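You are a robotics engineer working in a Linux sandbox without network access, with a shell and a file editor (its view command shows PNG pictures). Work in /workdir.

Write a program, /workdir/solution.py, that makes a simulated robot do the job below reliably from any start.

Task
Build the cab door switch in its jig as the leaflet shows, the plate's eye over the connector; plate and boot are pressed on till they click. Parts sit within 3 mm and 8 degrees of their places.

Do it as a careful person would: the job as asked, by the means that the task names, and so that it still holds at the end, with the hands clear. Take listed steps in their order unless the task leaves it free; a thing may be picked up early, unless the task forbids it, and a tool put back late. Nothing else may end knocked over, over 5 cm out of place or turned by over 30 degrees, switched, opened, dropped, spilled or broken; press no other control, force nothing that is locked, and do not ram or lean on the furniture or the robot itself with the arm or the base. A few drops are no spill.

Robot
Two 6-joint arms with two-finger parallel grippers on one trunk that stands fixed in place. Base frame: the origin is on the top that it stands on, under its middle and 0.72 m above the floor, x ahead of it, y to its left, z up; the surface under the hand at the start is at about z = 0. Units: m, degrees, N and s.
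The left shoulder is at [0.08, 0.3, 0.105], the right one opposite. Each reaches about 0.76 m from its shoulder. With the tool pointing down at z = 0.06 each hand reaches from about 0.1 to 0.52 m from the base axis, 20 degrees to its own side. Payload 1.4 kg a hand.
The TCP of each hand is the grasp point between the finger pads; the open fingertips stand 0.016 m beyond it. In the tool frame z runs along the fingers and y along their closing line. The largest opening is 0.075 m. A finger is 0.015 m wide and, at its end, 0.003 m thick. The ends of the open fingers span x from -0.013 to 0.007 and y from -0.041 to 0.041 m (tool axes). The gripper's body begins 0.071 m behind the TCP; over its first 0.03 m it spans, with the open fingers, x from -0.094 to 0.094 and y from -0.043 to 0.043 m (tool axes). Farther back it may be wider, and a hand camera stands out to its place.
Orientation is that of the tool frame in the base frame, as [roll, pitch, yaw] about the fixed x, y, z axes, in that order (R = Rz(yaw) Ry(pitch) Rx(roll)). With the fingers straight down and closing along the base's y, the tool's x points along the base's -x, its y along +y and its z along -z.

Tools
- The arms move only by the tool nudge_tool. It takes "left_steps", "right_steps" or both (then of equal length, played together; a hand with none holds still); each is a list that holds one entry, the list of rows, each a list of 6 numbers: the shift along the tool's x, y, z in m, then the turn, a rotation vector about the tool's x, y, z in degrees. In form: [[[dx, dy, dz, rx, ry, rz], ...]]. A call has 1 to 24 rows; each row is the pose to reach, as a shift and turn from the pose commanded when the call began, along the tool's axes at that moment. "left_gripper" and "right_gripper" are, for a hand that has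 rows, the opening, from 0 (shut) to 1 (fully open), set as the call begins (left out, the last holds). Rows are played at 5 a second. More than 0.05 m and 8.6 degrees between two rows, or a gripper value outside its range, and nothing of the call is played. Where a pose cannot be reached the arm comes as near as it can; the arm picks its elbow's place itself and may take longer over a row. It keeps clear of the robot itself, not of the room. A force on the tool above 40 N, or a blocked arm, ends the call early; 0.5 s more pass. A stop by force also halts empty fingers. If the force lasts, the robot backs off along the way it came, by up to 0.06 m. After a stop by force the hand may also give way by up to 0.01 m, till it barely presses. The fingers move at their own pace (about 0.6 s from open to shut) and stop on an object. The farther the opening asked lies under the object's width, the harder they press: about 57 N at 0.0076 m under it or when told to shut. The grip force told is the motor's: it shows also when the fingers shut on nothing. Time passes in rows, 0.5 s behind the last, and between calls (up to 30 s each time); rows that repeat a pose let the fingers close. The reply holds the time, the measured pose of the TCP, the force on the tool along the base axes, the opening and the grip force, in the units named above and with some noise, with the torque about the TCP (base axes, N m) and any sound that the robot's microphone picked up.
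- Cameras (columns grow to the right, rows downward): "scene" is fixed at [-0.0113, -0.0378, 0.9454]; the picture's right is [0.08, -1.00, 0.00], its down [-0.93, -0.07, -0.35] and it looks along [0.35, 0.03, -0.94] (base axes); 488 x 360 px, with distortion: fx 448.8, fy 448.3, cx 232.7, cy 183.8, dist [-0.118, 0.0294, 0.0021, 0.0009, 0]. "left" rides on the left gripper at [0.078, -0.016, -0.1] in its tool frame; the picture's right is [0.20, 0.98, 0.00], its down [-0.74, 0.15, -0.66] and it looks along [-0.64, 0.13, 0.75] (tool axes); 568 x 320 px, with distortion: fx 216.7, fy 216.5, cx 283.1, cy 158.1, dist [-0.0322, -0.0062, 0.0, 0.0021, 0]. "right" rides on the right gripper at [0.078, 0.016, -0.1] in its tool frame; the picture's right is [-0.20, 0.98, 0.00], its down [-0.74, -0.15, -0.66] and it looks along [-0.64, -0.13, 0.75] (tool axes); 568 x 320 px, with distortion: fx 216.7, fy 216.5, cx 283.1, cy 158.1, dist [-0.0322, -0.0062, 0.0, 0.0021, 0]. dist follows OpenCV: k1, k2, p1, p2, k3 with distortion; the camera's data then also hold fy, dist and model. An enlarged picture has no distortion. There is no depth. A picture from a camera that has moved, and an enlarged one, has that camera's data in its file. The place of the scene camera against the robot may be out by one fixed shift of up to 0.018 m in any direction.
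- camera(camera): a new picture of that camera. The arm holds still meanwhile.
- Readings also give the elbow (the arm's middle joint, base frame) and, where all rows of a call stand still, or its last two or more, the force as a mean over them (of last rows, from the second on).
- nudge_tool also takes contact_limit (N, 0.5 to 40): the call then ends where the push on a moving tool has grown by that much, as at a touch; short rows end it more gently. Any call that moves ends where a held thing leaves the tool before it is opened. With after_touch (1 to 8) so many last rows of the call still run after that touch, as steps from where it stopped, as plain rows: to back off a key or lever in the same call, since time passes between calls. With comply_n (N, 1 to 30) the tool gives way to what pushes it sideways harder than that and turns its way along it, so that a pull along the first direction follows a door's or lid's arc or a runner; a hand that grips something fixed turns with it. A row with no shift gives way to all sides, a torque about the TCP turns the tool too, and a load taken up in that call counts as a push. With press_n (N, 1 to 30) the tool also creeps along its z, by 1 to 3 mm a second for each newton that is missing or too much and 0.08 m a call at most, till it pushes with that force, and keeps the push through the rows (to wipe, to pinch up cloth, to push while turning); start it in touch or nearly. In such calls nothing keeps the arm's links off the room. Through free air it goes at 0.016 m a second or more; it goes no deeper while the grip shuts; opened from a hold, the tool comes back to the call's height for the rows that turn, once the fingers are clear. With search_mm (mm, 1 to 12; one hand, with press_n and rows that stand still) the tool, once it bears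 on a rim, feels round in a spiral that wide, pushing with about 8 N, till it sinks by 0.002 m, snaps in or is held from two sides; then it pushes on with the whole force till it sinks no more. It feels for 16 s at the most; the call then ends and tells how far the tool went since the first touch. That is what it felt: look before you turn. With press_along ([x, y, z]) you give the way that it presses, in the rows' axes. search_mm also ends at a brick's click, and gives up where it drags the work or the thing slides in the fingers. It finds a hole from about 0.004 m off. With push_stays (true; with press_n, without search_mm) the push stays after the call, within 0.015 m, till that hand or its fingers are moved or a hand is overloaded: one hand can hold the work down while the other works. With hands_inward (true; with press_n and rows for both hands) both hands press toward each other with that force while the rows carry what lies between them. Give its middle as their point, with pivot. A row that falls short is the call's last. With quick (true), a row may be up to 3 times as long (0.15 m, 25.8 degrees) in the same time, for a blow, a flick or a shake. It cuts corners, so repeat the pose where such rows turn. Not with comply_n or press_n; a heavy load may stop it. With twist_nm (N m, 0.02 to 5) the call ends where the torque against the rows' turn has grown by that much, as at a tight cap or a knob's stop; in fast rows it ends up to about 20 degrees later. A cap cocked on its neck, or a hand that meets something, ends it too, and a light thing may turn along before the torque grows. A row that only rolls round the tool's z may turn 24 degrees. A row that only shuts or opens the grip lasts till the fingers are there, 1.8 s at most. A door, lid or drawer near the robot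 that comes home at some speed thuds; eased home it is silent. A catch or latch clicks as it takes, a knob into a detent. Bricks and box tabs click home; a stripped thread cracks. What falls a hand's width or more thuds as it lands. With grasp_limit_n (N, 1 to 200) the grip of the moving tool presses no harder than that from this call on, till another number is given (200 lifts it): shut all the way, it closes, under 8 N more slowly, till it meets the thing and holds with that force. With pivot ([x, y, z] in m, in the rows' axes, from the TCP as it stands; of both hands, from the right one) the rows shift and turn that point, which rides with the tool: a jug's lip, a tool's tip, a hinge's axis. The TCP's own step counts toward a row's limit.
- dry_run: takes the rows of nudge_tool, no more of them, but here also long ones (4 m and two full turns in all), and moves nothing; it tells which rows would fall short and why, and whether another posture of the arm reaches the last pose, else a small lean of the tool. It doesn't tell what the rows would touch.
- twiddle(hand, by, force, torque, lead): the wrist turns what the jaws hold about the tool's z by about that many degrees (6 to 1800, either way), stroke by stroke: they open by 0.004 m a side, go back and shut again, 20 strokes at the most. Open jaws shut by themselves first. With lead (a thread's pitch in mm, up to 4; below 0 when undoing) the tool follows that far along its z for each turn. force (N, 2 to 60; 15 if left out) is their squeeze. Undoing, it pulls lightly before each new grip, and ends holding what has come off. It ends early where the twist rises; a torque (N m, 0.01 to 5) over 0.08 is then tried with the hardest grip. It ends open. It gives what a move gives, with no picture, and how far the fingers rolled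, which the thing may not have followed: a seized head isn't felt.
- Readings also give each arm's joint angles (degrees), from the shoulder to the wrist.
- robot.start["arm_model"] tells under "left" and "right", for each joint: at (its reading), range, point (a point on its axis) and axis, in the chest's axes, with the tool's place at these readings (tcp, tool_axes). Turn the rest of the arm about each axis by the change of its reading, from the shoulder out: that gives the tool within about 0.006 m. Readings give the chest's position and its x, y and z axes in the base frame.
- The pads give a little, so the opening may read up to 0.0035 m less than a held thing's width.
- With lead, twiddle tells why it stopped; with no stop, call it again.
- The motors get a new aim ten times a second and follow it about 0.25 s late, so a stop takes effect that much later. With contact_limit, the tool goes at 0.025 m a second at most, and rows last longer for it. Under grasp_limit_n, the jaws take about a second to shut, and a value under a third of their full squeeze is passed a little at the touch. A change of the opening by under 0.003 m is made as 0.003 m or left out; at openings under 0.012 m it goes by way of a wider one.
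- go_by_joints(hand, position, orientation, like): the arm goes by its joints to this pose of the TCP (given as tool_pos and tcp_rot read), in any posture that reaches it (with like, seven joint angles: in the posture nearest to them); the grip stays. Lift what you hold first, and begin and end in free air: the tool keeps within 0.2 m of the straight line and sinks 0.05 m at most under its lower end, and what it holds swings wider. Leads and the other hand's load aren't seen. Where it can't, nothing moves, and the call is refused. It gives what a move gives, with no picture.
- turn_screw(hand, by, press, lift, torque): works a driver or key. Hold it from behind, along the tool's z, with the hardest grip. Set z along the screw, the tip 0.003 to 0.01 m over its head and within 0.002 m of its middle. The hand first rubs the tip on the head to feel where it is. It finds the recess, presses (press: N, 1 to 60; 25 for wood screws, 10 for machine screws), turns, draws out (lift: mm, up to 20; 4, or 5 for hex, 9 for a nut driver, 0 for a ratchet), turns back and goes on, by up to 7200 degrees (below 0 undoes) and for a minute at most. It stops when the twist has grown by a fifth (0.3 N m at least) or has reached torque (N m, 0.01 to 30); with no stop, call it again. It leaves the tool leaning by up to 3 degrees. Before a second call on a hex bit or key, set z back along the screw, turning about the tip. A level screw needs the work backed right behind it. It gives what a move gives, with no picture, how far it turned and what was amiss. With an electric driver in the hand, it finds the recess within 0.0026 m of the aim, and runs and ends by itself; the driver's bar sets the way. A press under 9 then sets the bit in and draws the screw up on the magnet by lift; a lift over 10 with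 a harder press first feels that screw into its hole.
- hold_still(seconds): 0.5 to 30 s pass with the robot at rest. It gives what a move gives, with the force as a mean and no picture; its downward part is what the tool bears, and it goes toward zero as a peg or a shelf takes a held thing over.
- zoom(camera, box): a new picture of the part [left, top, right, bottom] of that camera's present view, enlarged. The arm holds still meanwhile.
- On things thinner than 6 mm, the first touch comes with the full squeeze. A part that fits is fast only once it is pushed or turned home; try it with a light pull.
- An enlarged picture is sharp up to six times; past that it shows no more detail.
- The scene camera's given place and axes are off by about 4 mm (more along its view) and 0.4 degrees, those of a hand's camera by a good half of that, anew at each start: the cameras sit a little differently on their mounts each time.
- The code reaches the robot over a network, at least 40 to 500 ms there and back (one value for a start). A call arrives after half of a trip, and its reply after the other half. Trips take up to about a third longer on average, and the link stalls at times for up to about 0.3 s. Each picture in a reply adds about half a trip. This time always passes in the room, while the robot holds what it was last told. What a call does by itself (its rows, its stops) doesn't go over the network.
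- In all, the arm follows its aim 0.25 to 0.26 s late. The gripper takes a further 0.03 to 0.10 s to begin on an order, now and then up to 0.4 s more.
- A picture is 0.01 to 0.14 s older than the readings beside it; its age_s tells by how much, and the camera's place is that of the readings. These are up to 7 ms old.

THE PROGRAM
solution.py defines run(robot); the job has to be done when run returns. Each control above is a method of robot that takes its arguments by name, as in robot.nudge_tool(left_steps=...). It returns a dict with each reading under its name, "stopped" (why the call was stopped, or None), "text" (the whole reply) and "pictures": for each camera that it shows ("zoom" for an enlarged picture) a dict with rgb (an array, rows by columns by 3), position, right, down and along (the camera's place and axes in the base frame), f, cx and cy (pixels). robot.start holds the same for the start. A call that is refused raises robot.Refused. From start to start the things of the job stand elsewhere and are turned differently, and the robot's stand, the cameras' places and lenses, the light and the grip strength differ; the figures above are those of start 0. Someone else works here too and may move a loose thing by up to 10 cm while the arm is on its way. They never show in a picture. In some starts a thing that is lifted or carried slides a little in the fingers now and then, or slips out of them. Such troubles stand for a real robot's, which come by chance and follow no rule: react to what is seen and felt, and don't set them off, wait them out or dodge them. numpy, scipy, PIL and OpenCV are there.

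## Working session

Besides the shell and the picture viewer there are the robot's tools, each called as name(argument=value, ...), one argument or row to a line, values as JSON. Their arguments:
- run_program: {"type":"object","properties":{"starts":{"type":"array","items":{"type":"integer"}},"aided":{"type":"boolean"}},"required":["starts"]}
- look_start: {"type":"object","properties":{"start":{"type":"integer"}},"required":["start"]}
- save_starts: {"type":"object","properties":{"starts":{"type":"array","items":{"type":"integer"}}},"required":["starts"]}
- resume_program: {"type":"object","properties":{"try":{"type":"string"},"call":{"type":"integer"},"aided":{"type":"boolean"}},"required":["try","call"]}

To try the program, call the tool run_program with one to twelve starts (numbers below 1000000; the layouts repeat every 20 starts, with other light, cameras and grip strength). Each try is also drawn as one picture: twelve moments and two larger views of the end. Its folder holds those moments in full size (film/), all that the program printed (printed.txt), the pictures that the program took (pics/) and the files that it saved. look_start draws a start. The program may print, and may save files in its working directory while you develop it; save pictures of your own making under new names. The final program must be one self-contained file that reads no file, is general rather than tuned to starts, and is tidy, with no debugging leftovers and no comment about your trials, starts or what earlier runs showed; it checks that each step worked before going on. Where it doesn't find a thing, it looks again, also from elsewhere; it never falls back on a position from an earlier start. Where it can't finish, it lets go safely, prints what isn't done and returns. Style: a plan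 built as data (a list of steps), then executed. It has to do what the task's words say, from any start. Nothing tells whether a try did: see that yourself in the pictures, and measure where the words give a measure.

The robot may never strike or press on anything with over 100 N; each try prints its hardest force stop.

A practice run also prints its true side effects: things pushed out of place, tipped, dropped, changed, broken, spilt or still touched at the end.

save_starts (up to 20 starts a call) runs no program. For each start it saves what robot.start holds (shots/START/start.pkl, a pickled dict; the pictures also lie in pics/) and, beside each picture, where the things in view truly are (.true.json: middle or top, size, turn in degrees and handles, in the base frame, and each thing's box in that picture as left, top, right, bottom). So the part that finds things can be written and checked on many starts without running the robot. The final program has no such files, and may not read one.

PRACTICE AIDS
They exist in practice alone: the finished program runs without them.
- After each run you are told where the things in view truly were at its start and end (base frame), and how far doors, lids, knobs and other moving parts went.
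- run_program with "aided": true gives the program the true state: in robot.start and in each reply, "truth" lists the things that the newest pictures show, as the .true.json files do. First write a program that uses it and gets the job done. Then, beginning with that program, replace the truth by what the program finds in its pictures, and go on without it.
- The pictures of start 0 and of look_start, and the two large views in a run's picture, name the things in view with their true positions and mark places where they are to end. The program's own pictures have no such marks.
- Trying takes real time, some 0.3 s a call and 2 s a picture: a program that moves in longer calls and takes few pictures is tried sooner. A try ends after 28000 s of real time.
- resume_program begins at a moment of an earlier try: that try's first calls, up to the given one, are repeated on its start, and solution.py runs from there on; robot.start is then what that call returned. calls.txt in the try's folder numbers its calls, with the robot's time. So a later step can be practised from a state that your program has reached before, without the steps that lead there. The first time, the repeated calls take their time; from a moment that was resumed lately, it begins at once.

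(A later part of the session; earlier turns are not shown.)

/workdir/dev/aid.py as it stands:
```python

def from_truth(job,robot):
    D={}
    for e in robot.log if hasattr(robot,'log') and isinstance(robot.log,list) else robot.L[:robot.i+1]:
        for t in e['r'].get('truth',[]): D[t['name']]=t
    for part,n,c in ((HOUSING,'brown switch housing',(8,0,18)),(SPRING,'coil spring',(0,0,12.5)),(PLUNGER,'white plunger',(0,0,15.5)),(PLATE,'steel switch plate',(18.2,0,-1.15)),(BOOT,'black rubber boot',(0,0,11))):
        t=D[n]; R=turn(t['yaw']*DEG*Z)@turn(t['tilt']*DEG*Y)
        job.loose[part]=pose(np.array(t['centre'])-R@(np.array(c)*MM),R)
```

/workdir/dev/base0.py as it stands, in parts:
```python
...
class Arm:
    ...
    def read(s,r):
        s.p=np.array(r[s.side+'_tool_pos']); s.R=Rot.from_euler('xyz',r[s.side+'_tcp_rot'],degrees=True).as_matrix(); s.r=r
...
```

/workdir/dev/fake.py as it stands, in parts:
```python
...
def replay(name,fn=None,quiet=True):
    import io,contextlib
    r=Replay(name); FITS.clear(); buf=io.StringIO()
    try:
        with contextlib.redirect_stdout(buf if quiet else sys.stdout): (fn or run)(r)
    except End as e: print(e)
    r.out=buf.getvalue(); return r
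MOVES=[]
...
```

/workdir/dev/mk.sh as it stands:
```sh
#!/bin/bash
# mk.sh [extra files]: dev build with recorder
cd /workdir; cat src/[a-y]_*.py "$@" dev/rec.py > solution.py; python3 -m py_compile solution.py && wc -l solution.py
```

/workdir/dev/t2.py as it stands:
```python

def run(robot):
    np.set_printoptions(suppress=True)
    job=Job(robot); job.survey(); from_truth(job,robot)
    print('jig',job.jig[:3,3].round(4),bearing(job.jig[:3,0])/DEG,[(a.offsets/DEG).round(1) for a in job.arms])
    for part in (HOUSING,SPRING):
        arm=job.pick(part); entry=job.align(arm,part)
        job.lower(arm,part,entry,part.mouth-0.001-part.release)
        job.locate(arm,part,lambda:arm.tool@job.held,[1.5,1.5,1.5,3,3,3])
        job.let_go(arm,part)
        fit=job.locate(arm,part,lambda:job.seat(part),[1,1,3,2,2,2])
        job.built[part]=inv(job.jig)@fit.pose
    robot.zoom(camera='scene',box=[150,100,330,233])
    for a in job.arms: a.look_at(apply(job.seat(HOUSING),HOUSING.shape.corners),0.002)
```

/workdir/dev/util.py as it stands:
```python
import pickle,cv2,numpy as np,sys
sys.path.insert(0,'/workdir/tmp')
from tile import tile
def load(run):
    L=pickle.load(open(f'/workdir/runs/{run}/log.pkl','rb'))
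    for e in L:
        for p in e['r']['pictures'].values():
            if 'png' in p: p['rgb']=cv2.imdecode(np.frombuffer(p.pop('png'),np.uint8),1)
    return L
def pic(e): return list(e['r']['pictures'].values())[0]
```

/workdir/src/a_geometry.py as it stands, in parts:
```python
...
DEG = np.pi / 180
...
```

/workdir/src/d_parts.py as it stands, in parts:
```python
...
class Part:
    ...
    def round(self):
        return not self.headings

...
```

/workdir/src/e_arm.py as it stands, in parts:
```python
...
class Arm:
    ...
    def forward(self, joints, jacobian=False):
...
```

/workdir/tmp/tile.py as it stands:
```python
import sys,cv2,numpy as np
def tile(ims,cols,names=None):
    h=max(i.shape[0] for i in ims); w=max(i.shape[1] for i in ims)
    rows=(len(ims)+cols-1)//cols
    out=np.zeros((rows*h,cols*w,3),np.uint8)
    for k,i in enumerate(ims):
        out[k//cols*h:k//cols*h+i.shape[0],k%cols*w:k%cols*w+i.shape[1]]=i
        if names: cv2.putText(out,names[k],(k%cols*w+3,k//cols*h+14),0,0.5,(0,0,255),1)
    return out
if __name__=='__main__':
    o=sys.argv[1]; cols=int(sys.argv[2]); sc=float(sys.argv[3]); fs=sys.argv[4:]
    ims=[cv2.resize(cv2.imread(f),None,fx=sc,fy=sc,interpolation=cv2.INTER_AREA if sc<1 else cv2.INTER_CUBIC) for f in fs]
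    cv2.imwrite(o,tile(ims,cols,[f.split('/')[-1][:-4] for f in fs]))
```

```bash
cd /workdir && cat runs/011_start12/printed.txt | head -120; ls runs/011_start12 runs/011_start12/film; cat dev/lib.py; cat dev/t3.py
```

```text
True True True True True jig [ 0.2167  0.013  -0.    ] -90.8825561389157 [array([-0.1,  0.3,  0.5,  1. ,  1.6, -0.3]), array([ 1.9, -0.1, -0.4, -0.3,  2.6,  1.3])]
grasp housing right 0.39
  inspect housing 0.83 [-3.2 -3.3 -0.8 -0.7 -0.1 -1.1]
  inspect housing 0.83 [-0.4  0.3 -0.4 -0.1 -0.2 -0.2]
  at grasp [-1.3  0.  -0.4  0.  -0.1 -0. ]
  opening 0.0271 30.1
    jig right 0.88 345 [-0.7  0.4  2.1  0.2 -0.2 -0. ]
    jig left 0.78 371 [-0.2 -1.2 -2.8  0.6  0.7  0.3]
  locate housing 0.81 359 [-0.3 -0.2  0.2  0.  -0.3 -0.8]
  miss [ 0.6  1.9 -0.   2.1 -0.9  1. ] gap 12.6
    trim [-0.4  1.4 -0.   0.   0.1  0.2] [ 0.   -0.02  0.   -0.21 -0.22 -0.23]
    trim [ 1.3 -1.  -0.  -0.5 -0.1  0. ] [ 0.    0.05  0.    0.1   0.44 -0.03]
    trim [ 0.7  1.2  0.  -0.1 -0.2  0.1] [ 0.    0.02  0.   -0.28  0.08 -0.13]
    trim [-0.7  2.6 -0.   0.3  0.2  0.1] [ 0.   -0.03  0.   -0.43 -0.4  -0.11]
    trim [ 0.3 -0.5  0.  -0.5  0.1  0. ] [ 0.    0.01  0.    0.08  0.12 -0.03]
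    trim [-0.7 -1.4  0.  -0.5  0.4  0.1] [ 0.   -0.02  0.    0.33 -0.04 -0.08]
    jig right 0.93 297 [ 0.2 -0.6 -0.5 -0.1  0.1 -0.1]
    jig left 0.86 344 [ 0.3 -0.4  0.7  0.   0.  -0.1]
  locate housing 0.78 360 [-0.1 -0.  -0.  -0.   0.1  0.2]
  miss [ 0.   1.7  0.   0.2  0.4 -0. ] gap 3.1
    trim [ 0.   1.7  0.   0.2  0.4 -0. ] [ 0.   -0.01  0.   -0.33 -0.15  0.04]
    trim [-0.2 -1.5  0.  -0.5  0.3 -0. ] [ 0.   -0.01  0.    0.31  0.07  0.  ]
    trim [-1.6 -0.7  0.  -0.3  0.6  0.1] [ 0.   -0.06  0.    0.27 -0.36 -0.07]
    trim [ 0.6  1.   0.   0.   0.2 -0.1] [ 0.    0.02  0.   -0.25  0.07  0.08]
    trim [-0.7 -0.2  0.  -0.1  0.5 -0.1] [ 0.   -0.02  0.    0.09 -0.16  0.09]
    trim [ 1.2  1.8  0.   0.2  0.  -0.1] [ 0.    0.04  0.   -0.46  0.13  0.15]
    jig right 0.91 309 [ 0.3 -0.1  0.2  0.  -0.1 -0.1]
    jig left 0.85 330 [ 0.2 -0.1  0.4  0.  -0.1 -0. ]
  locate housing 0.81 361 [-0.   0.1 -0.1  0.  -0.   0. ]
  miss [-0.5 -2.4  0.  -0.6  0.5 -0.3] gap 2.6
    trim [-0.5  0.5 -0.  -0.  -0.1  0. ] [ 0.   -0.02  0.   -0.05 -0.19 -0.01]
    trim [ 1.   0.1  0.  -0.1 -0.1 -0.1] [ 0.    0.04  0.   -0.11  0.26  0.12]
    trim [ 1.5  1.1  0.   0.1 -0.1  0. ] [ 0.    0.05  0.   -0.32  0.31 -0.05]
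    trim [-0.4 -0.8 -0.  -0.2  0.4  0. ] [ 0.   -0.01  0.    0.18 -0.03 -0.03]
    trim [-0.5  1.4 -0.   0.3  0.3  0.1] [ 0.   -0.02  0.   -0.22 -0.25 -0.06]
    trim [ 0.2  1.   0.   0.1 -0.   0.1] [ 0.    0.    0.   -0.19 -0.04 -0.13]
    jig right 0.93 301 [ 0.6 -0.2 -0.1  0.  -0.  -0.1]
    jig left 0.87 343 [ 0.1 -0.2  0.4 -0.  -0.  -0. ]
  locate housing 0.81 360 [-0.  -0.  -0.   0.  -0.   0.1]
  miss [-1.6 -0.5 -0.  -0.1  0.6 -0.2] gap 3.5
    trim [-1.6 -0.5 -0.  -0.1  0.6 -0.2] [ 0.   -0.06  0.    0.21 -0.38  0.15]
    trim [ 0.1 -0.2  0.  -0.   0.2 -0.2] [ 0.    0.    0.   -0.    0.04  0.22]
    jig right 0.93 309 [-0.1 -0.   0.2 -0.  -0.   0.1]
    jig left 0.85 330 [ 0.1  0.1  0.   0.  -0.  -0. ]
  locate housing 0.79 360 [ 0.1 -0.   0.  -0.  -0.   0. ]
  miss [-0.1 -0.2  0.  -0.   0.2 -0.2] gap 3.1
  lowered [ 0.6  2.  14.   0.7 -0.7  0.2] [-1.3 -0.1  9.1] False
    jig right 0.93 309 [-0.5  0.2 -0.8 -0.   0.   0. ]
    jig left 0.88 329 [ 0.1  0.2  0.2 -0.  -0.   0.1]
  locate housing 0.79 340 [-0.  -0.   0.1  0.   0.1 -0. ]
    jig right 0.91 350 [-0.3  0.2  0.7 -0.  -0.1  0.2]
    jig left 0.84 328 [ 0.  -0.5 -0.2 -0.  -0.  -0.1]
  locate housing 0.29 445 [ 0.  -0.4 -0.2 -0.2 -0.  -0.2]
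grasp spring right 0.0
  inspect spring 0.66 [-3.5 -3.7 -0.8  0.3 -0.4  0.1]
  inspect spring 0.98 [-0.2  0.2 -0.1 -0.2 -0.3 -0.3]
  at grasp [-1.5 -0.7 -0.9 -0.  -0.3  0.1]
  opening 0.013 13.1
    jig right 0.74 430 [-1.1  0.3  0.6  0.   0.1  0.1]
    jig left 0.71 357 [-1.7 -1.9 -2.4  0.7  0.7 -0. ]
  locate spring 0.7 98 [ 0.8  1.6  0.  -0.4  0.3 -0. ]
  miss [-0.1  1.1 -0.   2.6 -1.2  0. ] gap 13.1
    trim [-0.6 -1.1 -0.   0.2 -0.2  0. ] [ 0.    0.03  0.    0.26 -0.01  0.  ]
    trim [ 0.5  0.3 -0.   0.6 -0.1  0. ] [ 0.   -0.01  0.   -0.1   0.08  0.  ]
    trim [ 0.7  0.6 -0.   0.7 -0.1  0. ] [ 0.   -0.02  0.   -0.17  0.1   0.  ]
    trim [ 0.4  0.8 -0.   0.7 -0.1  0. ] [ 0.   -0.02  0.   -0.18 -0.    0.  ]
    trim [ 0.5  0.9 -0.   0.7 -0.1  0. ] [ 0.   -0.03  0.   -0.2   0.02  0.  ]
    trim [ 0.4  0.7 -0.   0.8 -0.1  0. ] [ 0.   -0.02  0.   -0.16  0.02  0.  ]
    jig right 0.76 411 [ 1.1  0.5 -0.4  0.3 -0.2 -0.2]
    jig left 0.75 363 [ 0.5  0.1 -0.1  0.1  0.1  0. ]
  locate spring 0.71 95 [-0.4 -0.   0.4 -0.6  0.6  0. ]
  miss [ 1.7  1.3 -0.   1.7 -1.   0. ] gap 13.2
    trim [-0.8 -1.7 -0.   0.1 -0.4  0. ] [ 0.    0.04  0.    0.38 -0.    0.  ]
    trim [-1.3 -0.8 -0.   0.2  0.  -0. ] [ 0.    0.02  0.    0.26 -0.23  0.  ]
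    trim [ 0.3 -1.2 -0.   0.3  0.2 -0. ] [0.   0.03 0.   0.2  0.23 0.  ]
    trim [-0.8 -0.8 -0.   0.4  0.6 -0. ] [ 0.    0.02  0.    0.22 -0.11  0.  ]
    trim [-1.  -0.7 -0.   0.4  0.6 -0. ] [ 0.    0.02  0.    0.22 -0.19  0.  ]
    trim [ 0.1 -0.8 -0.   0.5  0.4 -0. ] [0.   0.02 0.   0.13 0.12 0.  ]
    jig right 0.73 415 [ 0.  -0.2 -0.2  0.  -0.1 -0. ]
    jig left 0.77 360 [ 0.3  0.2  0.  -0.  -0.   0.1]
  locate spring 0.58 107 [-0.3 -0.1  0.8 -0.5 -1.  -0. ]
  miss [-0.5 -0.1 -0.   1.3  1.3 -0. ] gap 13.3
    trim [ 0.6 -0.6 -0.   0.2 -0.2  0. ] [0.   0.01 0.   0.06 0.23 0.  ]
    trim [ 1.  -0.6 -0.   0.3 -0.1  0. ] [0.   0.01 0.   0.01 0.34 0.  ]
    trim [ 0.6 -0.3 -0.   0.4  0.   0. ] [0.   0.   0.   0.01 0.19 0.  ]
    trim [ 0.6 -0.3 -0.   0.4  0.1 -0. ] [0.  0.  0.  0.  0.2 0. ]
    trim [ 0.6 -0.2 -0.   0.4  0.1 -0. ] [ 0.    0.    0.   -0.02  0.18  0.  ]
    trim [ 0.6 -0.2 -0.   0.5  0.2 -0. ] [ 0.    0.    0.   -0.02  0.18  0.  ]
    jig right 0.71 418 [-0.3  0.2 -0.2 -0.1  0.1  0.1]
    jig left 0.76 359 [ 0.3  0.3 -0.   0.   0.   0.1]
  locate spring 0.62 108 [ 0.1 -0.3  0.4 -0.1 -1.2 -0. ]
  miss [ 0.2  0.6 -0.   0.7  1.5 -0. ] gap 13.1
    trim [ 0.8  1.6 -0.   0.6 -0.1  0. ] [ 0.   -0.05  0.   -0.37  0.01  0.  ]
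    trim [ 0.8  2.2 -0.   0.7 -0.   0. ] [ 0.   -0.06  0.   -0.48 -0.05  0.  ]
    trim [ 0.8  2.1 -0.   0.7  0.   0. ] [ 0.   -0.06  0.   -0.46 -0.05  0.  ]
    trim [ 1.   2.2 -0.   0.6  0.   0. ] [ 0.   -0.06  0.   -0.49 -0.01  0.  ]
    trim [ 0.2  1.9 -0.   0.6  0.5 -0. ] [ 0.   -0.05  0.   -0.37 -0.17  0.  ]
    trim [-0.3  2.3 -0.   0.6  0.6 -0. ] [ 0.   -0.05  0.   -0.39 -0.37  0.  ]
    jig right 0.69 424 [-0.3 -0.  -0.3 -0.1  0.2 -0. ]
    jig left 0.78 363 [ 0.2  0.1 -0.1 -0.  -0.   0. ]
  locate spring 0.78 98 [ 0.1  0.1  1.7 -0.5  0.2 -0. ]
  miss [-0.6  2.4 -0.   1.4  0.2 -0. ] gap 13.0
    trim [ 0.1  0.8 -0.   0.2 -0.   0. ] [ 0.   -0.02  0.   -0.16 -0.07  0.  ]
    trim [-0.2  0.8 -0.   0.3 -0.1  0. ] [ 0.   -0.01  0.   -0.13 -0.14  0.  ]
    trim [-0.1  0.6 -0.   0.3  0.   0. ] [ 0.   -0.01  0.   -0.1  -0.11  0.  ]
    trim [ 0.7  0.6 -0.   0.2 -0.3  0. ] [ 0.   -0.02  0.   -0.18  0.09  0.  ]
    trim [ 0.6  0.6 -0.   0.3 -0.2  0. ] [ 0.   -0.02  0.   -0.16  0.08  0.  ]
    trim [ 0.1  0.4 -0.   0.2 -0.1  0. ] [ 0.   -0.01  0.   -0.08 -0.04  0.  ]
    jig right 0.69 422 [-0.2  0.5 -0.2  0.   0.1  0. ]
    jig left 0.73 368 [ 0.1  0.1 -0.1  0.   0.   0.1]
  locate spring 0.68 97 [-0.2 -0.6  1.8 -0.1 -0.1 -0. ]
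  miss [ 0.3  1.5 -0.   0.6 -0.1  0. ] gap 12.7
    trim [-0.5  0.2 -0.   0.5 -0.3  0. ] [ 0.    0.    0.    0.   -0.15  0.  ]
    trim [ 0.7 -0.  -0.   0.5 -0.4  0. ] [ 0.   -0.01  0.   -0.06  0.2   0.  ]
    trim [ 0.7 -0.3 -0.   0.4 -0.2  0. ] [ 0.   -0.    0.   -0.01  0.21  0.  ]
    trim [ 0.6 -0.4 -0.   0.4  0.  -0. ] [0.   0.   0.   0.02 0.22 0.  ]
    trim [-0.7 -0.3 -0.   0.3  0.2 -0. ] [ 0.    0.01  0.    0.12 -0.15  0.  ]
    trim [ 0.3 -0.4 -0.   0.2  0.1 -0. ] [0.   0.01 0.   0.04 0.14 0.  ]
  lowered [-0.3  3.  14.   1.  -0.6 -1.4] [ 0.4  1.3 19. ] False
    jig right 0.7 414 [-1.2  0.4 -0.8 -0.  -0.1  0.2]
runs/011_start12:
calls.txt
film
film.png
log.pkl
pics
printed.txt
solution.py

runs/011_start12/film:
00_0s.png
01_23s.png
02_42s.png
03_67s.png
04_93s.png
05_113s.png
06_126s.png
07_151s.png
08_179s.png
09_213s.png
10_251s.png
11_295s.png
import glob,sys
sys.path.insert(0,'/workdir/dev')
from util import *
for f in sorted(glob.glob('/workdir/src/[a-y]_*.py')):
    exec(compile(open(f).read(),f,'exec'))
def campose(p):
    R=np.c_[p['right'],p['down'],p['along']]
    u,_,v=np.linalg.svd(R)
    return pose(p['position'],u@v)
def toolpose(r,side):
    return pose(r[side+'_tool_pos'],Rotation.from_euler('xyz',r[side+'_tcp_rot'],degrees=True).as_matrix())
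def draw(view,items,sc=1,crop=None):
    im=cv2.resize(view.rgb[:,:,::-1],None,fx=sc,fy=sc,interpolation=cv2.INTER_CUBIC)
    for k,(shape,T) in enumerate(items):
        _,_,px,n=view.edges_of(shape,T)
        for p in px: cv2.circle(im,tuple(int(round(c*16)) for c in (p+0.5)*sc-0.5),10,[(0,0,255),(255,0,255),(0,255,255),(0,255,0),(255,255,0),(0,128,255)][k%6],-1,cv2.LINE_AA,4)
    return im
def straight(p):
    p=dict(p)
    if 'dist' in p:
        K=np.array([[p['f'],0,p['cx']],[0,p.get('fy',p['f']),p['cy']],[0,0,1]]); K2=K.copy(); K2[1,1]=p['f']
        p['rgb']=cv2.undistort(np.ascontiguousarray(p['rgb']),K,np.array(p['dist'],float),None,K2)
    return p
def truth(s):
    import json
    D={}
    for f in glob.glob(f'/workdir/shots/{s}/pics/*.true.json'):
        j=json.load(open(f))
        if isinstance(j,dict): j=[v for v in j.values() if isinstance(v,list)][0] if any(isinstance(v,list) for v in j.values()) else []
        for t in j:
            if isinstance(t,dict): D.setdefault(t['name'],t)
    return D
np.set_printoptions(suppress=True,linewidth=200)

def run(robot):
    np.set_printoptions(suppress=True,linewidth=150)
    b=Bench(robot); arm=b.arms[0]; rng=np.random.default_rng(1)
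    arm.play(arm.spaced(arm.line(pose([0.24, *arm.tool[1:3, 3]], arm.tool[:3, :3]), arm.joints, 0.03)))
    b.travel(arm,pose([0.23,0.0,0.085],hand_axes(1.0)))
    q0=arm.joints; A=APPROACH*DEG
    def alt(a): return [x*(-1)**k for k,x in enumerate(a)]
    prof={'ease':[1.5*x for x in EASE],'step1.5':[1.5,1.5,1.5,0,0],'step2.5':[2.4,2.4,2.4,0,0],'ramp':[2.4,2.4,1.6,.8,0,0],
      'dither1':alt([1.6,1.5,1.4,1.3,1.2,1.1,1,.9,.8,.7,.6,.5,.4,.3,.2,.1])+[0],
      'dither2':[x for y in alt([1.2,1.05,.9,.8,.7,.6,.5,.4,.3,.2,.1]) for x in (y,y)]+[0],
      'dither3':alt([1.2,1.2,1.1,1.1,1,1,.9,.9,.8,.8,.7,.7,.6,.6,.5,.5,.4,.4,.3,.3,.2,.2,.1])+[0]}
    for n,p in prof.items():
        E=[]
        for k in range(7):
            q=q0+rng.normal(0,0.5,6)*DEG
            arm.play([q-s*A for s in p]); E.append((q-arm.joints)/A)
        print(n,np.mean(E,0).round(2),np.std(E,0).round(2))
    for k in range(2):
        q=q0+rng.normal(0,0.5,6)*DEG; arm.play([q-s*A for s in prof['ramp']]); print('wait 0',((q-arm.joints)/A).round(2))
        for t in (1,3,10,20):
            arm.take(robot.hold_still(seconds=t)); print('wait',t,((q-arm.joints)/A).round(2))
    for j in (5,4,3):
      for k in range(2):
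        q=q0+rng.normal(0,0.5,6)*DEG; arm.play([q-s*A for s in prof['ramp']]); print('shake',j,((q-arm.joints)/A).round(2),end=' ')
        arm.play([q+s*DEG*np.eye(6)[j] for s in alt([2.5]*20)]+[q]); print(((q-arm.joints)/A).round(2))
```

View /workdir/start0/pics/000_scene.png

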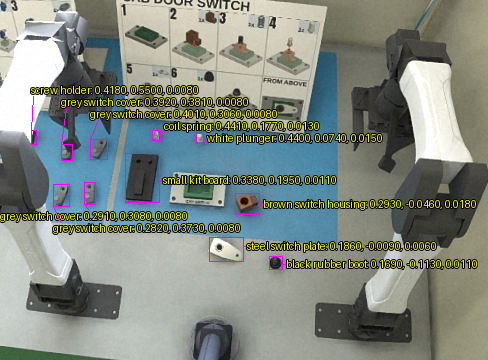

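```bash
cd /workdir && cat dev/util.py && cat > tmp/v.py <<'E'
exec(open('/workdir/dev/fake.py').read())
L=load('011_start12')
ids=[i for i,e in enumerate(L) if i and e['r']['pictures']]
print(ids)
ims=[pic(L[i])['rgb'][:,:,::-1] for i in ids[22:34]]
cv2.imwrite('/workdir/tmp/a.png',tile(ims,3,[str(i) for i in ids[22:34]]))
E
python3 tmp/v.py
```

```text
import pickle,cv2,numpy as np,sys
sys.path.insert(0,'/workdir/tmp')
from tile import tile
def load(run):
    L=pickle.load(open(f'/workdir/runs/{run}/log.pkl','rb'))
    for e in L:
        for p in e['r']['pictures'].values():
            if 'png' in p: p['rgb']=cv2.imdecode(np.frombuffer(p.pop('png'),np.uint8),1)
    return L
def pic(e): return list(e['r']['pictures'].values())[0]
[5, 6, 7, 9, 10, 12, 13, 17, 18, 19, 21, 22, 24, 25, 27, 28, 30, 32, 36, 38, 40, 43, 46, 53, 54, 62, 63, 70, 71, 79, 80, 82, 83, 85, 86, 89, 90, 94, 97, 101, 102, 110, 111, 119, 120, 128, 129, 137, 138, 146, 147, 156, 157, 160, 161, 162, 163, 164]
```

View /workdir/tmp/a.png

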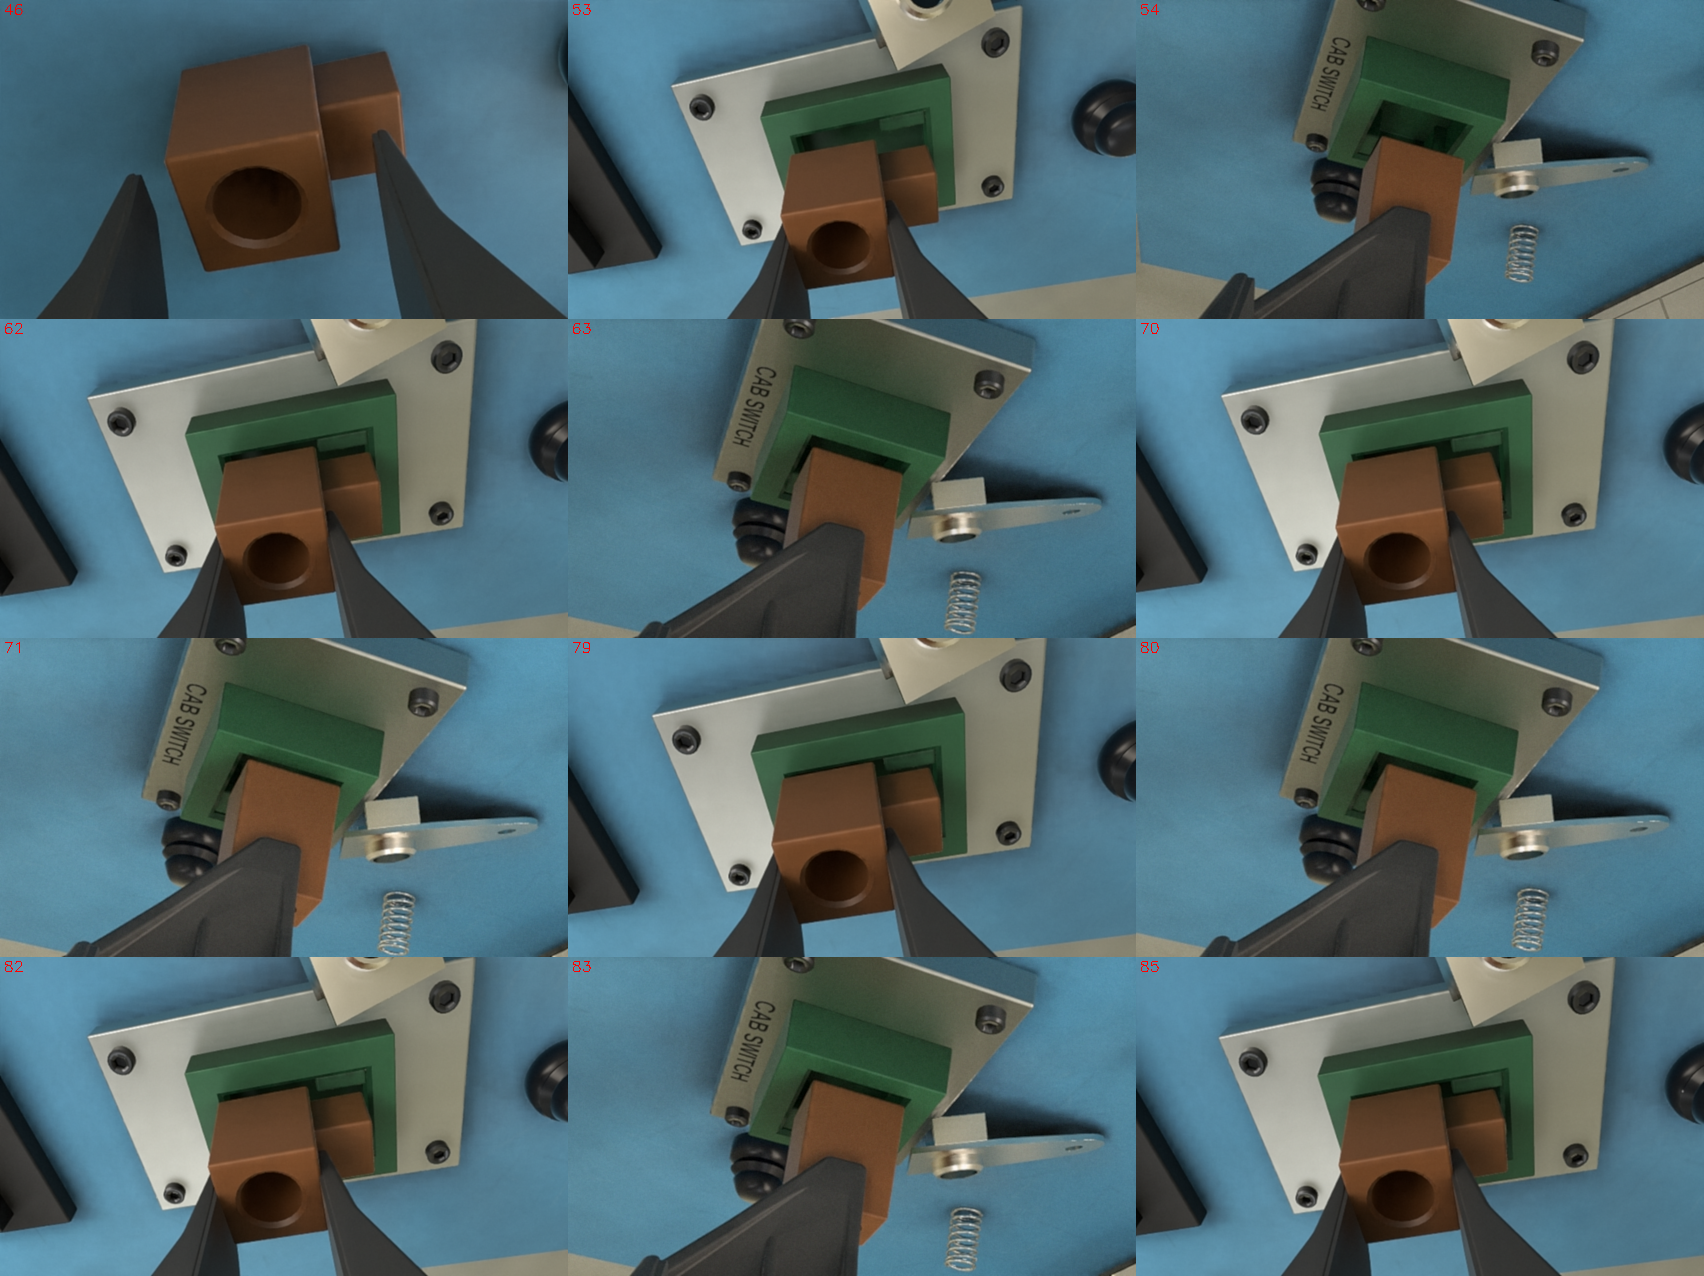

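```bash
cd /workdir && dev/mk.sh dev/aid.py dev/t2.py >/dev/null; cat > tmp/k.py <<'E'
exec(open('/workdir/dev/fake.py').read())
exec(open('/workdir/dev/aid.py').read())
exec(open('/workdir/dev/t2.py').read())
r=replay('011_start12')
M1=list(MOVES); MOVES.clear()
exec(open('/workdir/dev/t3.py').read())
r=replay('012_start12')
M2=list(MOVES)
pickle.dump([[{k:v for k,v in m.items() if k!='arm'} for m in M] for M in (M1,M2)],open('tmp/moves.pkl','wb'))
for side in ('right','left'):
  E=[];Tq=[]
  for m in M1+M2:
    if m['side']!=side: continue
    T,J=m['arm'].forward(m['q'],True)
    E.append(m['aims'][-1]-m['q']); Tq.append(J.T@np.r_[m['F'],m['M']])
  E=np.array(E);Tq=np.array(Tq)
  for j in range(6):
    p=np.polyfit(E[:,j],Tq[:,j],1); print(side,j,'kp',p.round(2),'res',np.std(np.polyval(p,E[:,j])-Tq[:,j]).round(3),'range',(np.percentile(E[:,j],[2,25,50,75,98])/DEG).round(2))
a=M1[0]['arm']
print(a.axes.round(3)); print(a.points.round(4)); print(a.home.round(4)); print(a.zero/DEG)
E
python3 tmp/k.py
```

```text
right 0 kp [-3.37 -0.04] res 0.195 range [-0.14 -0.02  0.08  0.18  0.39]
right 1 kp [-72.98   0.25] res 0.763 range [-0.3   0.19  0.62  1.24  3.03]
right 2 kp [-31.36  -0.35] res 0.784 range [-0.52 -0.1   0.17  1.07  2.27]
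right 3 kp [-2.29  0.05] res 0.175 range [-3.51 -0.71 -0.24 -0.03  0.46]
right 4 kp [-1.29  0.  ] res 0.096 range [-0.15  0.08  0.21  0.37  0.69]
right 5 kp [-2.48  0.01] res 0.032 range [-0.21 -0.    0.11  0.26  0.58]
left 0 kp [-13.06   0.09] res 0.143 range [-0.16  0.21  0.26  0.44  0.66]
left 1 kp [-4.79 -0.02] res 0.098 range [-0.59 -0.02  0.29  0.49  0.86]
left 2 kp [-10.44  -0.05] res 0.176 range [-0.48  0.13  0.37  0.59  0.77]
left 3 kp [-1.71 -0.05] res 0.198 range [-0.65 -0.45 -0.23  0.12  0.2 ]
left 4 kp [-0.63 -0.01] res 0.104 range [-0.54 -0.08  0.31  0.44  0.59]
left 5 kp [ 0.28 -0.  ] res 0.037 range [-0.85  0.17  0.35  0.42  0.66]
[[ 0.     0.     1.   ]
 [-0.005  1.     0.   ]
 [-0.005  1.     0.   ]
 [-0.005  1.     0.   ]
 [-1.    -0.005  0.009]
 [-0.009  0.005 -1.   ]]
[[ 0.06   -0.3     0.0641]
 [ 0.08   -0.2999  0.105 ]
 [ 0.1926 -0.2994  0.3438]
 [ 0.4438 -0.2982  0.3666]
 [ 0.4826 -0.298   0.2922]
 [ 0.4428 -0.298   0.2573]]
[[-1.      0.0033 -0.0094  0.3976]
 [ 0.0033  1.      0.0049 -0.2973]
 [ 0.0094  0.0049 -0.9999  0.1267]
 [ 0.      0.      0.      1.    ]]
[ 0.27 25.25 73.33 81.96 89.71  0.45]
```

```bash
cd /workdir && cat > tmp/k2.py <<'E'
import pickle,numpy as np
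np.set_printoptions(suppress=True,linewidth=200,precision=2)
DEG=np.pi/180
M1,M2=pickle.load(open('tmp/moves.pkl','rb'))
for m in M1:
    if m['side']=='right' and 38<m['i']<100 or m['i']>150:
        print(m['i'],len(m['aims']),'dq',(m['q']-m['q0'])/DEG,'lag',(m['aims'][-1]-m['q'])/DEG,'F',m['F'],m['M'])
E
python3 tmp/k2.py; cat runs/012_start12/printed.txt
```

```text
42 18 dq [ 38.85   1.19  11.12 -11.98  -0.53  47.09] lag [ 0.27  0.73  0.31 -0.3   0.34  0.58] F [ 1.2 -0.9  0.8] [0.01 0.01 0.04]
44 7 dq [ 0.67  0.52  3.63 -3.18  1.01  1.82] lag [ 0.    0.24  0.02 -0.08  0.01  0.27] F [-0.3 -0.6 -0.5] [0.   0.   0.02]
45 7 dq [ 0.03  1.17  3.67 -5.45  0.04  0.22] lag [-0.03  0.46  0.16 -0.08 -0.04  0.06] F [-0.9 -0.4  0. ] [-0.03 -0.05  0.03]
47 2 dq [-0.11  0.28 -0.   -0.02 -0.08 -0.01] lag [ 0.09  0.19  0.16 -0.06  0.04  0.06] F [0.9 0.4 0.2] [ 0.   -0.01  0.01]
50 62 dq [  33.51   22.94  -34.16   10.68   -1.2  -155.82] lag [ 0.12  0.31  0.49 -0.24  0.44  0.21] F [ 0.   0.1 -0.1] [-0.01  0.   -0.05]
55 7 dq [-0.03 -1.03  3.11 -3.08  0.24 -0.81] lag [ 0.17  0.48  0.03 -0.12  0.19  0.13] F [ 0.4 -0.7 -0.5] [-0.01  0.    0.04]
56 7 dq [ 0.21  0.18  0.16 -0.48 -0.32  0.01] lag [-0.03  0.3  -0.13  0.13  0.34  0.12] F [-0.1 -1.2  0.1] [-0.01  0.03  0.04]
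57 7 dq [-0.21  0.06 -0.03  0.41  0.01 -0.11] lag [ 0.17  0.24 -0.1  -0.33  0.72  0.23] F [ 0.7 -0.6 -0.2] [-0.01  0.04 -0.02]
58 7 dq [ 0.01  0.04 -0.01  0.17  0.51 -0.  ] lag [ 0.16  0.2  -0.09 -0.61  0.21  0.23] F [ 0.2 -0.6 -0.5] [-0.03  0.05  0.03]
59 7 dq [ 0.1  -0.04  0.19 -0.71 -0.37  0.01] lag [ 0.07  0.25 -0.28 -0.12  0.47  0.22] F [0.4 0.6 0.3] [0.01 0.02 0.  ]
60 7 dq [ 0.1   0.07 -0.09 -0.17  0.32  0.14] lag [-0.03  0.18 -0.19  0.06  0.29  0.08] F [0.6 0.  0.2] [-0.01 -0.02  0.02]
61 7 dq [ 0.01  0.07 -0.04  0.7   0.24  0.19] lag [-0.04  0.11 -0.15 -0.62  0.05 -0.12] F [-0.8 -0.9 -0.7] [ 0.02  0.01 -0.02]
64 7 dq [-0.04  0.01 -0.01 -0.62 -0.3  -0.01] lag [ 0.01  0.1  -0.14 -0.14  0.53 -0.11] F [-0.2  0.3 -0.5] [ 0.    0.04 -0.05]
65 7 dq [-0.07  0.06 -0.    0.05  0.31 -0.  ] lag [ 0.08  0.04 -0.14 -0.03  0.22 -0.11] F [-0.8 -0.7 -0.6] [-0.03 -0.02 -0.04]
66 7 dq [ 0.1   0.01  0.01  0.5  -0.27 -0.05] lag [-0.02  0.03 -0.15 -0.39  0.37 -0.06] F [ 1.3 -1.2 -1.1] [ 0.    0.   -0.02]
67 7 dq [ 0.02  0.01 -0.08 -0.26  0.26  0.  ] lag [-0.04  0.02 -0.07 -0.27  0.11 -0.06] F [-0.2 -0.2 -0.4] [ 0.02  0.01 -0.01]
68 7 dq [-0.05 -0.04  0.04  0.51 -0.38 -0.11] lag [ 0.01  0.06 -0.11 -0.7   0.63  0.05] F [ 0.6 -0.4  0.5] [0.03 0.05 0.03]
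69 7 dq [ 0.03  0.02  0.03 -0.93  0.2  -0.04] lag [-0.02  0.04 -0.14 -0.01  0.45  0.09] F [ 1.   0.5 -0.6] [-0.01  0.04  0.01]
72 7 dq [-0.37 -0.4  -0.39  0.91 -0.35 -0.08] lag [ 0.32  0.52  0.13 -0.27  0.61  0.38] F [-0.4  0.3 -0.1] [ 0.01 -0.01  0.02]
73 7 dq [ 0.27  0.4   0.17 -0.13 -0.    0.13] lag [ 0.05  0.13 -0.04 -0.14  0.37  0.25] F [-0.3 -1.1  0.6] [ 0.05  0.03 -0.02]
74 7 dq [ 0.05  0.05 -0.06  0.27  0.04  0.23] lag [ 0.    0.07  0.02 -0.64  0.68  0.02] F [-0.5 -0.2  0. ] [0.02 0.04 0.02]
75 7 dq [ 0.03 -0.03  0.02 -0.53  0.38  0.01] lag [-0.03  0.1  -0.   -0.24  0.49  0.01] F [0.6 0.3 1.1] [-0.02  0.03  0.  ]
76 7 dq [-0.06  0.03  0.    0.4   0.11 -0.03] lag [ 0.03  0.07 -0.   -0.57  0.38  0.04] F [-0.1 -0.2 -0.2] [-0.06  0.06  0.  ]
77 7 dq [-0.12  0.05 -0.03  0.01 -0.41 -0.05] lag [ 0.16  0.02  0.03 -0.69  0.69  0.1 ] F [ 0.7 -1.3 -0.1] [-0.01  0.01  0.01]
78 7 dq [-0.    0.    0.   -0.43  0.5  -0.12] lag [ 0.16  0.02  0.03 -0.34  0.19  0.21] F [-0.1 -0.9 -0.4] [-0.04  0.    0.03]
81 7 dq [ 0.06  0.01 -0.03  0.24 -0.33 -0.01] lag [ 0.11  0.01  0.06 -0.48  0.55  0.23] F [-0.1  0.   0.7] [0.02 0.01 0.  ]
84 11 dq [ 0.15  0.18  0.54 -0.91  0.23  0.12] lag [-0.05  1.34  1.49 -2.19  0.32  0.1 ] F [-1.3 -0.1  9.1] [0.01 0.19 0.05]
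87 2 dq [ 0.07 -0.07 -0.1   0.18 -0.01 -0.02] lag [-0.12  1.42  1.59 -2.37  0.34  0.12] F [ 0.3 -0.3  0.1] [0.01 0.03 0.  ]
88 9 dq [-0.02 -0.7  -6.91  8.48 -0.01 -0.11] lag [ 0.04 -0.55 -0.69  0.38  0.01  0.13] F [-0.6  0.3 -0.3] [-0.01  0.    0.02]
93 47 dq [-31.     5.96  -0.82  -5.61  -0.07 114.74] lag [ 0.22  0.56  0.36 -0.22  0.39  0.38] F [-0.5  0.1 -0.8] [0.01 0.04 0.  ]
95 7 dq [-0.11 -0.82  4.69 -3.78  0.1   0.09] lag [ 0.26  0.47  0.18 -0.24  0.22  0.26] F [0.1 0.1 0.7] [0.01 0.03 0.01]
96 7 dq [ 0.11  1.08  3.31 -4.84  0.07  0.1 ] lag [ 0.15  0.68  0.22 -0.05  0.15  0.15] F [ 0.4 -0.3  0.7] [ 0.01  0.   -0.02]
98 2 dq [ 0.1   0.36  0.02  0.02  0.23 -0.  ] lag [ 0.05  0.32  0.2  -0.07 -0.08  0.15] F [-0.3 -0.3  0.6] [-0.01 -0.02 -0.01]
99 19 dq [ 25.13   7.86 -25.32  18.03  -0.4  -14.58] lag [ 0.12  0.61  0.08 -0.21  0.23  0.1 ] F [-0.9 -1.3  0.6] [ 0.   -0.01 -0.01]
151 7 dq [ 0.1  -0.1   0.15 -0.17  0.2   0.1 ] lag [ 0.03  2.9   1.92 -3.1   0.27 -0.04] F [-0.4 -0.5 11.8] [-0.02  0.08 -0.01]
152 7 dq [-0.14 -0.   -0.05 -0.05  0.1  -0.02] lag [ 0.17  2.9   1.97 -3.04  0.37 -0.02] F [ 0.3 -0.1 12.6] [-0.03  0.1  -0.01]
153 7 dq [ 0.08 -0.14  0.25 -0.15 -0.16 -0.06] lag [ 0.1   3.04  1.72 -2.84  0.33  0.05] F [-0.4 -0.5 11.7] [-0.04  0.08 -0.01]
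154 7 dq [-0.09  0.01 -0.01 -0.01 -0.09  0.15] lag [ 0.19  3.03  1.74 -2.83  0.55 -0.11] F [-1.1 -0.4 11.4] [-0.03  0.09  0.01]
155 16 dq [ 0.21  1.05  0.97 -1.35  0.05  0.1 ] lag [-0.02  4.63  2.79 -3.84  0.5  -0.21] F [ 0.4  1.3 19. ] [0.01 0.11 0.01]
158 2 dq [-0.22 -0.25 -0.22  0.51 -0.2  -0.06] lag [ 0.2   4.88  3.   -4.35  0.7  -0.15] F [0.1 0.7 0.3] [-0.03  0.    0.01]
159 8 dq [-0.06 -0.71  1.51 -1.2  -0.48 -0.08] lag [  0.05   0.53 -10.34  10.21   0.47   0.07] F [-0.6 -1.4 -0.7] [ 0.02  0.02 -0.01]
ease [0.13 0.58 0.04 0.08 0.37 0.25] [0.1  0.1  0.19 0.19 0.05 0.06]
step1.5 [0.11 0.64 0.49 0.32 0.18 0.14] [0.12 0.2  0.53 0.36 0.07 0.08]
step2.5 [0.35 0.87 0.32 0.29 0.24 0.48] [0.12 0.11 0.21 0.2  0.1  0.19]
ramp [ 0.16  0.8  -0.22 -0.06  0.32  0.29] [0.17 0.24 0.42 0.22 0.16 0.16]
dither1 [-0.04  0.02  0.    0.11 -0.07  0.04] [0.09 0.17 0.28 0.25 0.09 0.12]
dither2 [ 0.01 -0.11 -0.11 -0.05 -0.05 -0.06] [0.05 0.14 0.25 0.13 0.07 0.09]
dither3 [-0.11  0.02 -0.13 -0.02 -0.09 -0.09] [0.04 0.13 0.18 0.18 0.06 0.1 ]
wait 0 [0.07 0.69 0.61 0.69 0.29 0.09]
wait 1 [0.05 0.68 0.62 0.72 0.3  0.08]
wait 3 [0.05 0.67 0.59 0.71 0.3  0.08]
wait 10 [0.09 0.64 0.48 0.69 0.29 0.11]
wait 20 [0.09 0.53 0.46 0.67 0.24 0.11]
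wait 0 [-0.05  0.33  0.5   0.37  0.25  0.18]
wait 1 [-0.06  0.32  0.51  0.35  0.25  0.17]
wait 3 [-0.07  0.29  0.51  0.37  0.25  0.12]
wait 10 [-0.12  0.25  0.5   0.38  0.2   0.14]
wait 20 [-0.15  0.23  0.5   0.35  0.2   0.13]
shake 5 [ 0.41  0.94 -0.23  0.05  0.37  0.66] [ 0.28  0.3  -0.22 -0.09  0.15  0.5 ]
shake 5 [ 0.22  1.04 -0.25  0.03  0.37  0.35] [ 0.06  0.42 -0.28 -0.14  0.05  0.32]
shake 4 [0.12 0.47 0.46 0.33 0.13 0.09] [-0.02  0.03  0.13 -0.06  0.15 -0.04]
shake 4 [0.29 0.44 0.15 0.04 0.16 0.42] [-0.12  0.33 -0.29 -0.17  0.07  0.02]
shake 3 [ 0.04  0.62 -0.27 -0.06  0.31  0.27] [ 0.01  0.14 -0.19  0.11  0.01  0.05]
shake 3 [ 0.12  0.76 -0.28 -0.1   0.15  0.43] [-0.09  0.25 -0.5  -0.9  -0.06 -0.03]
calls 74 pics 3 cpu 1
```

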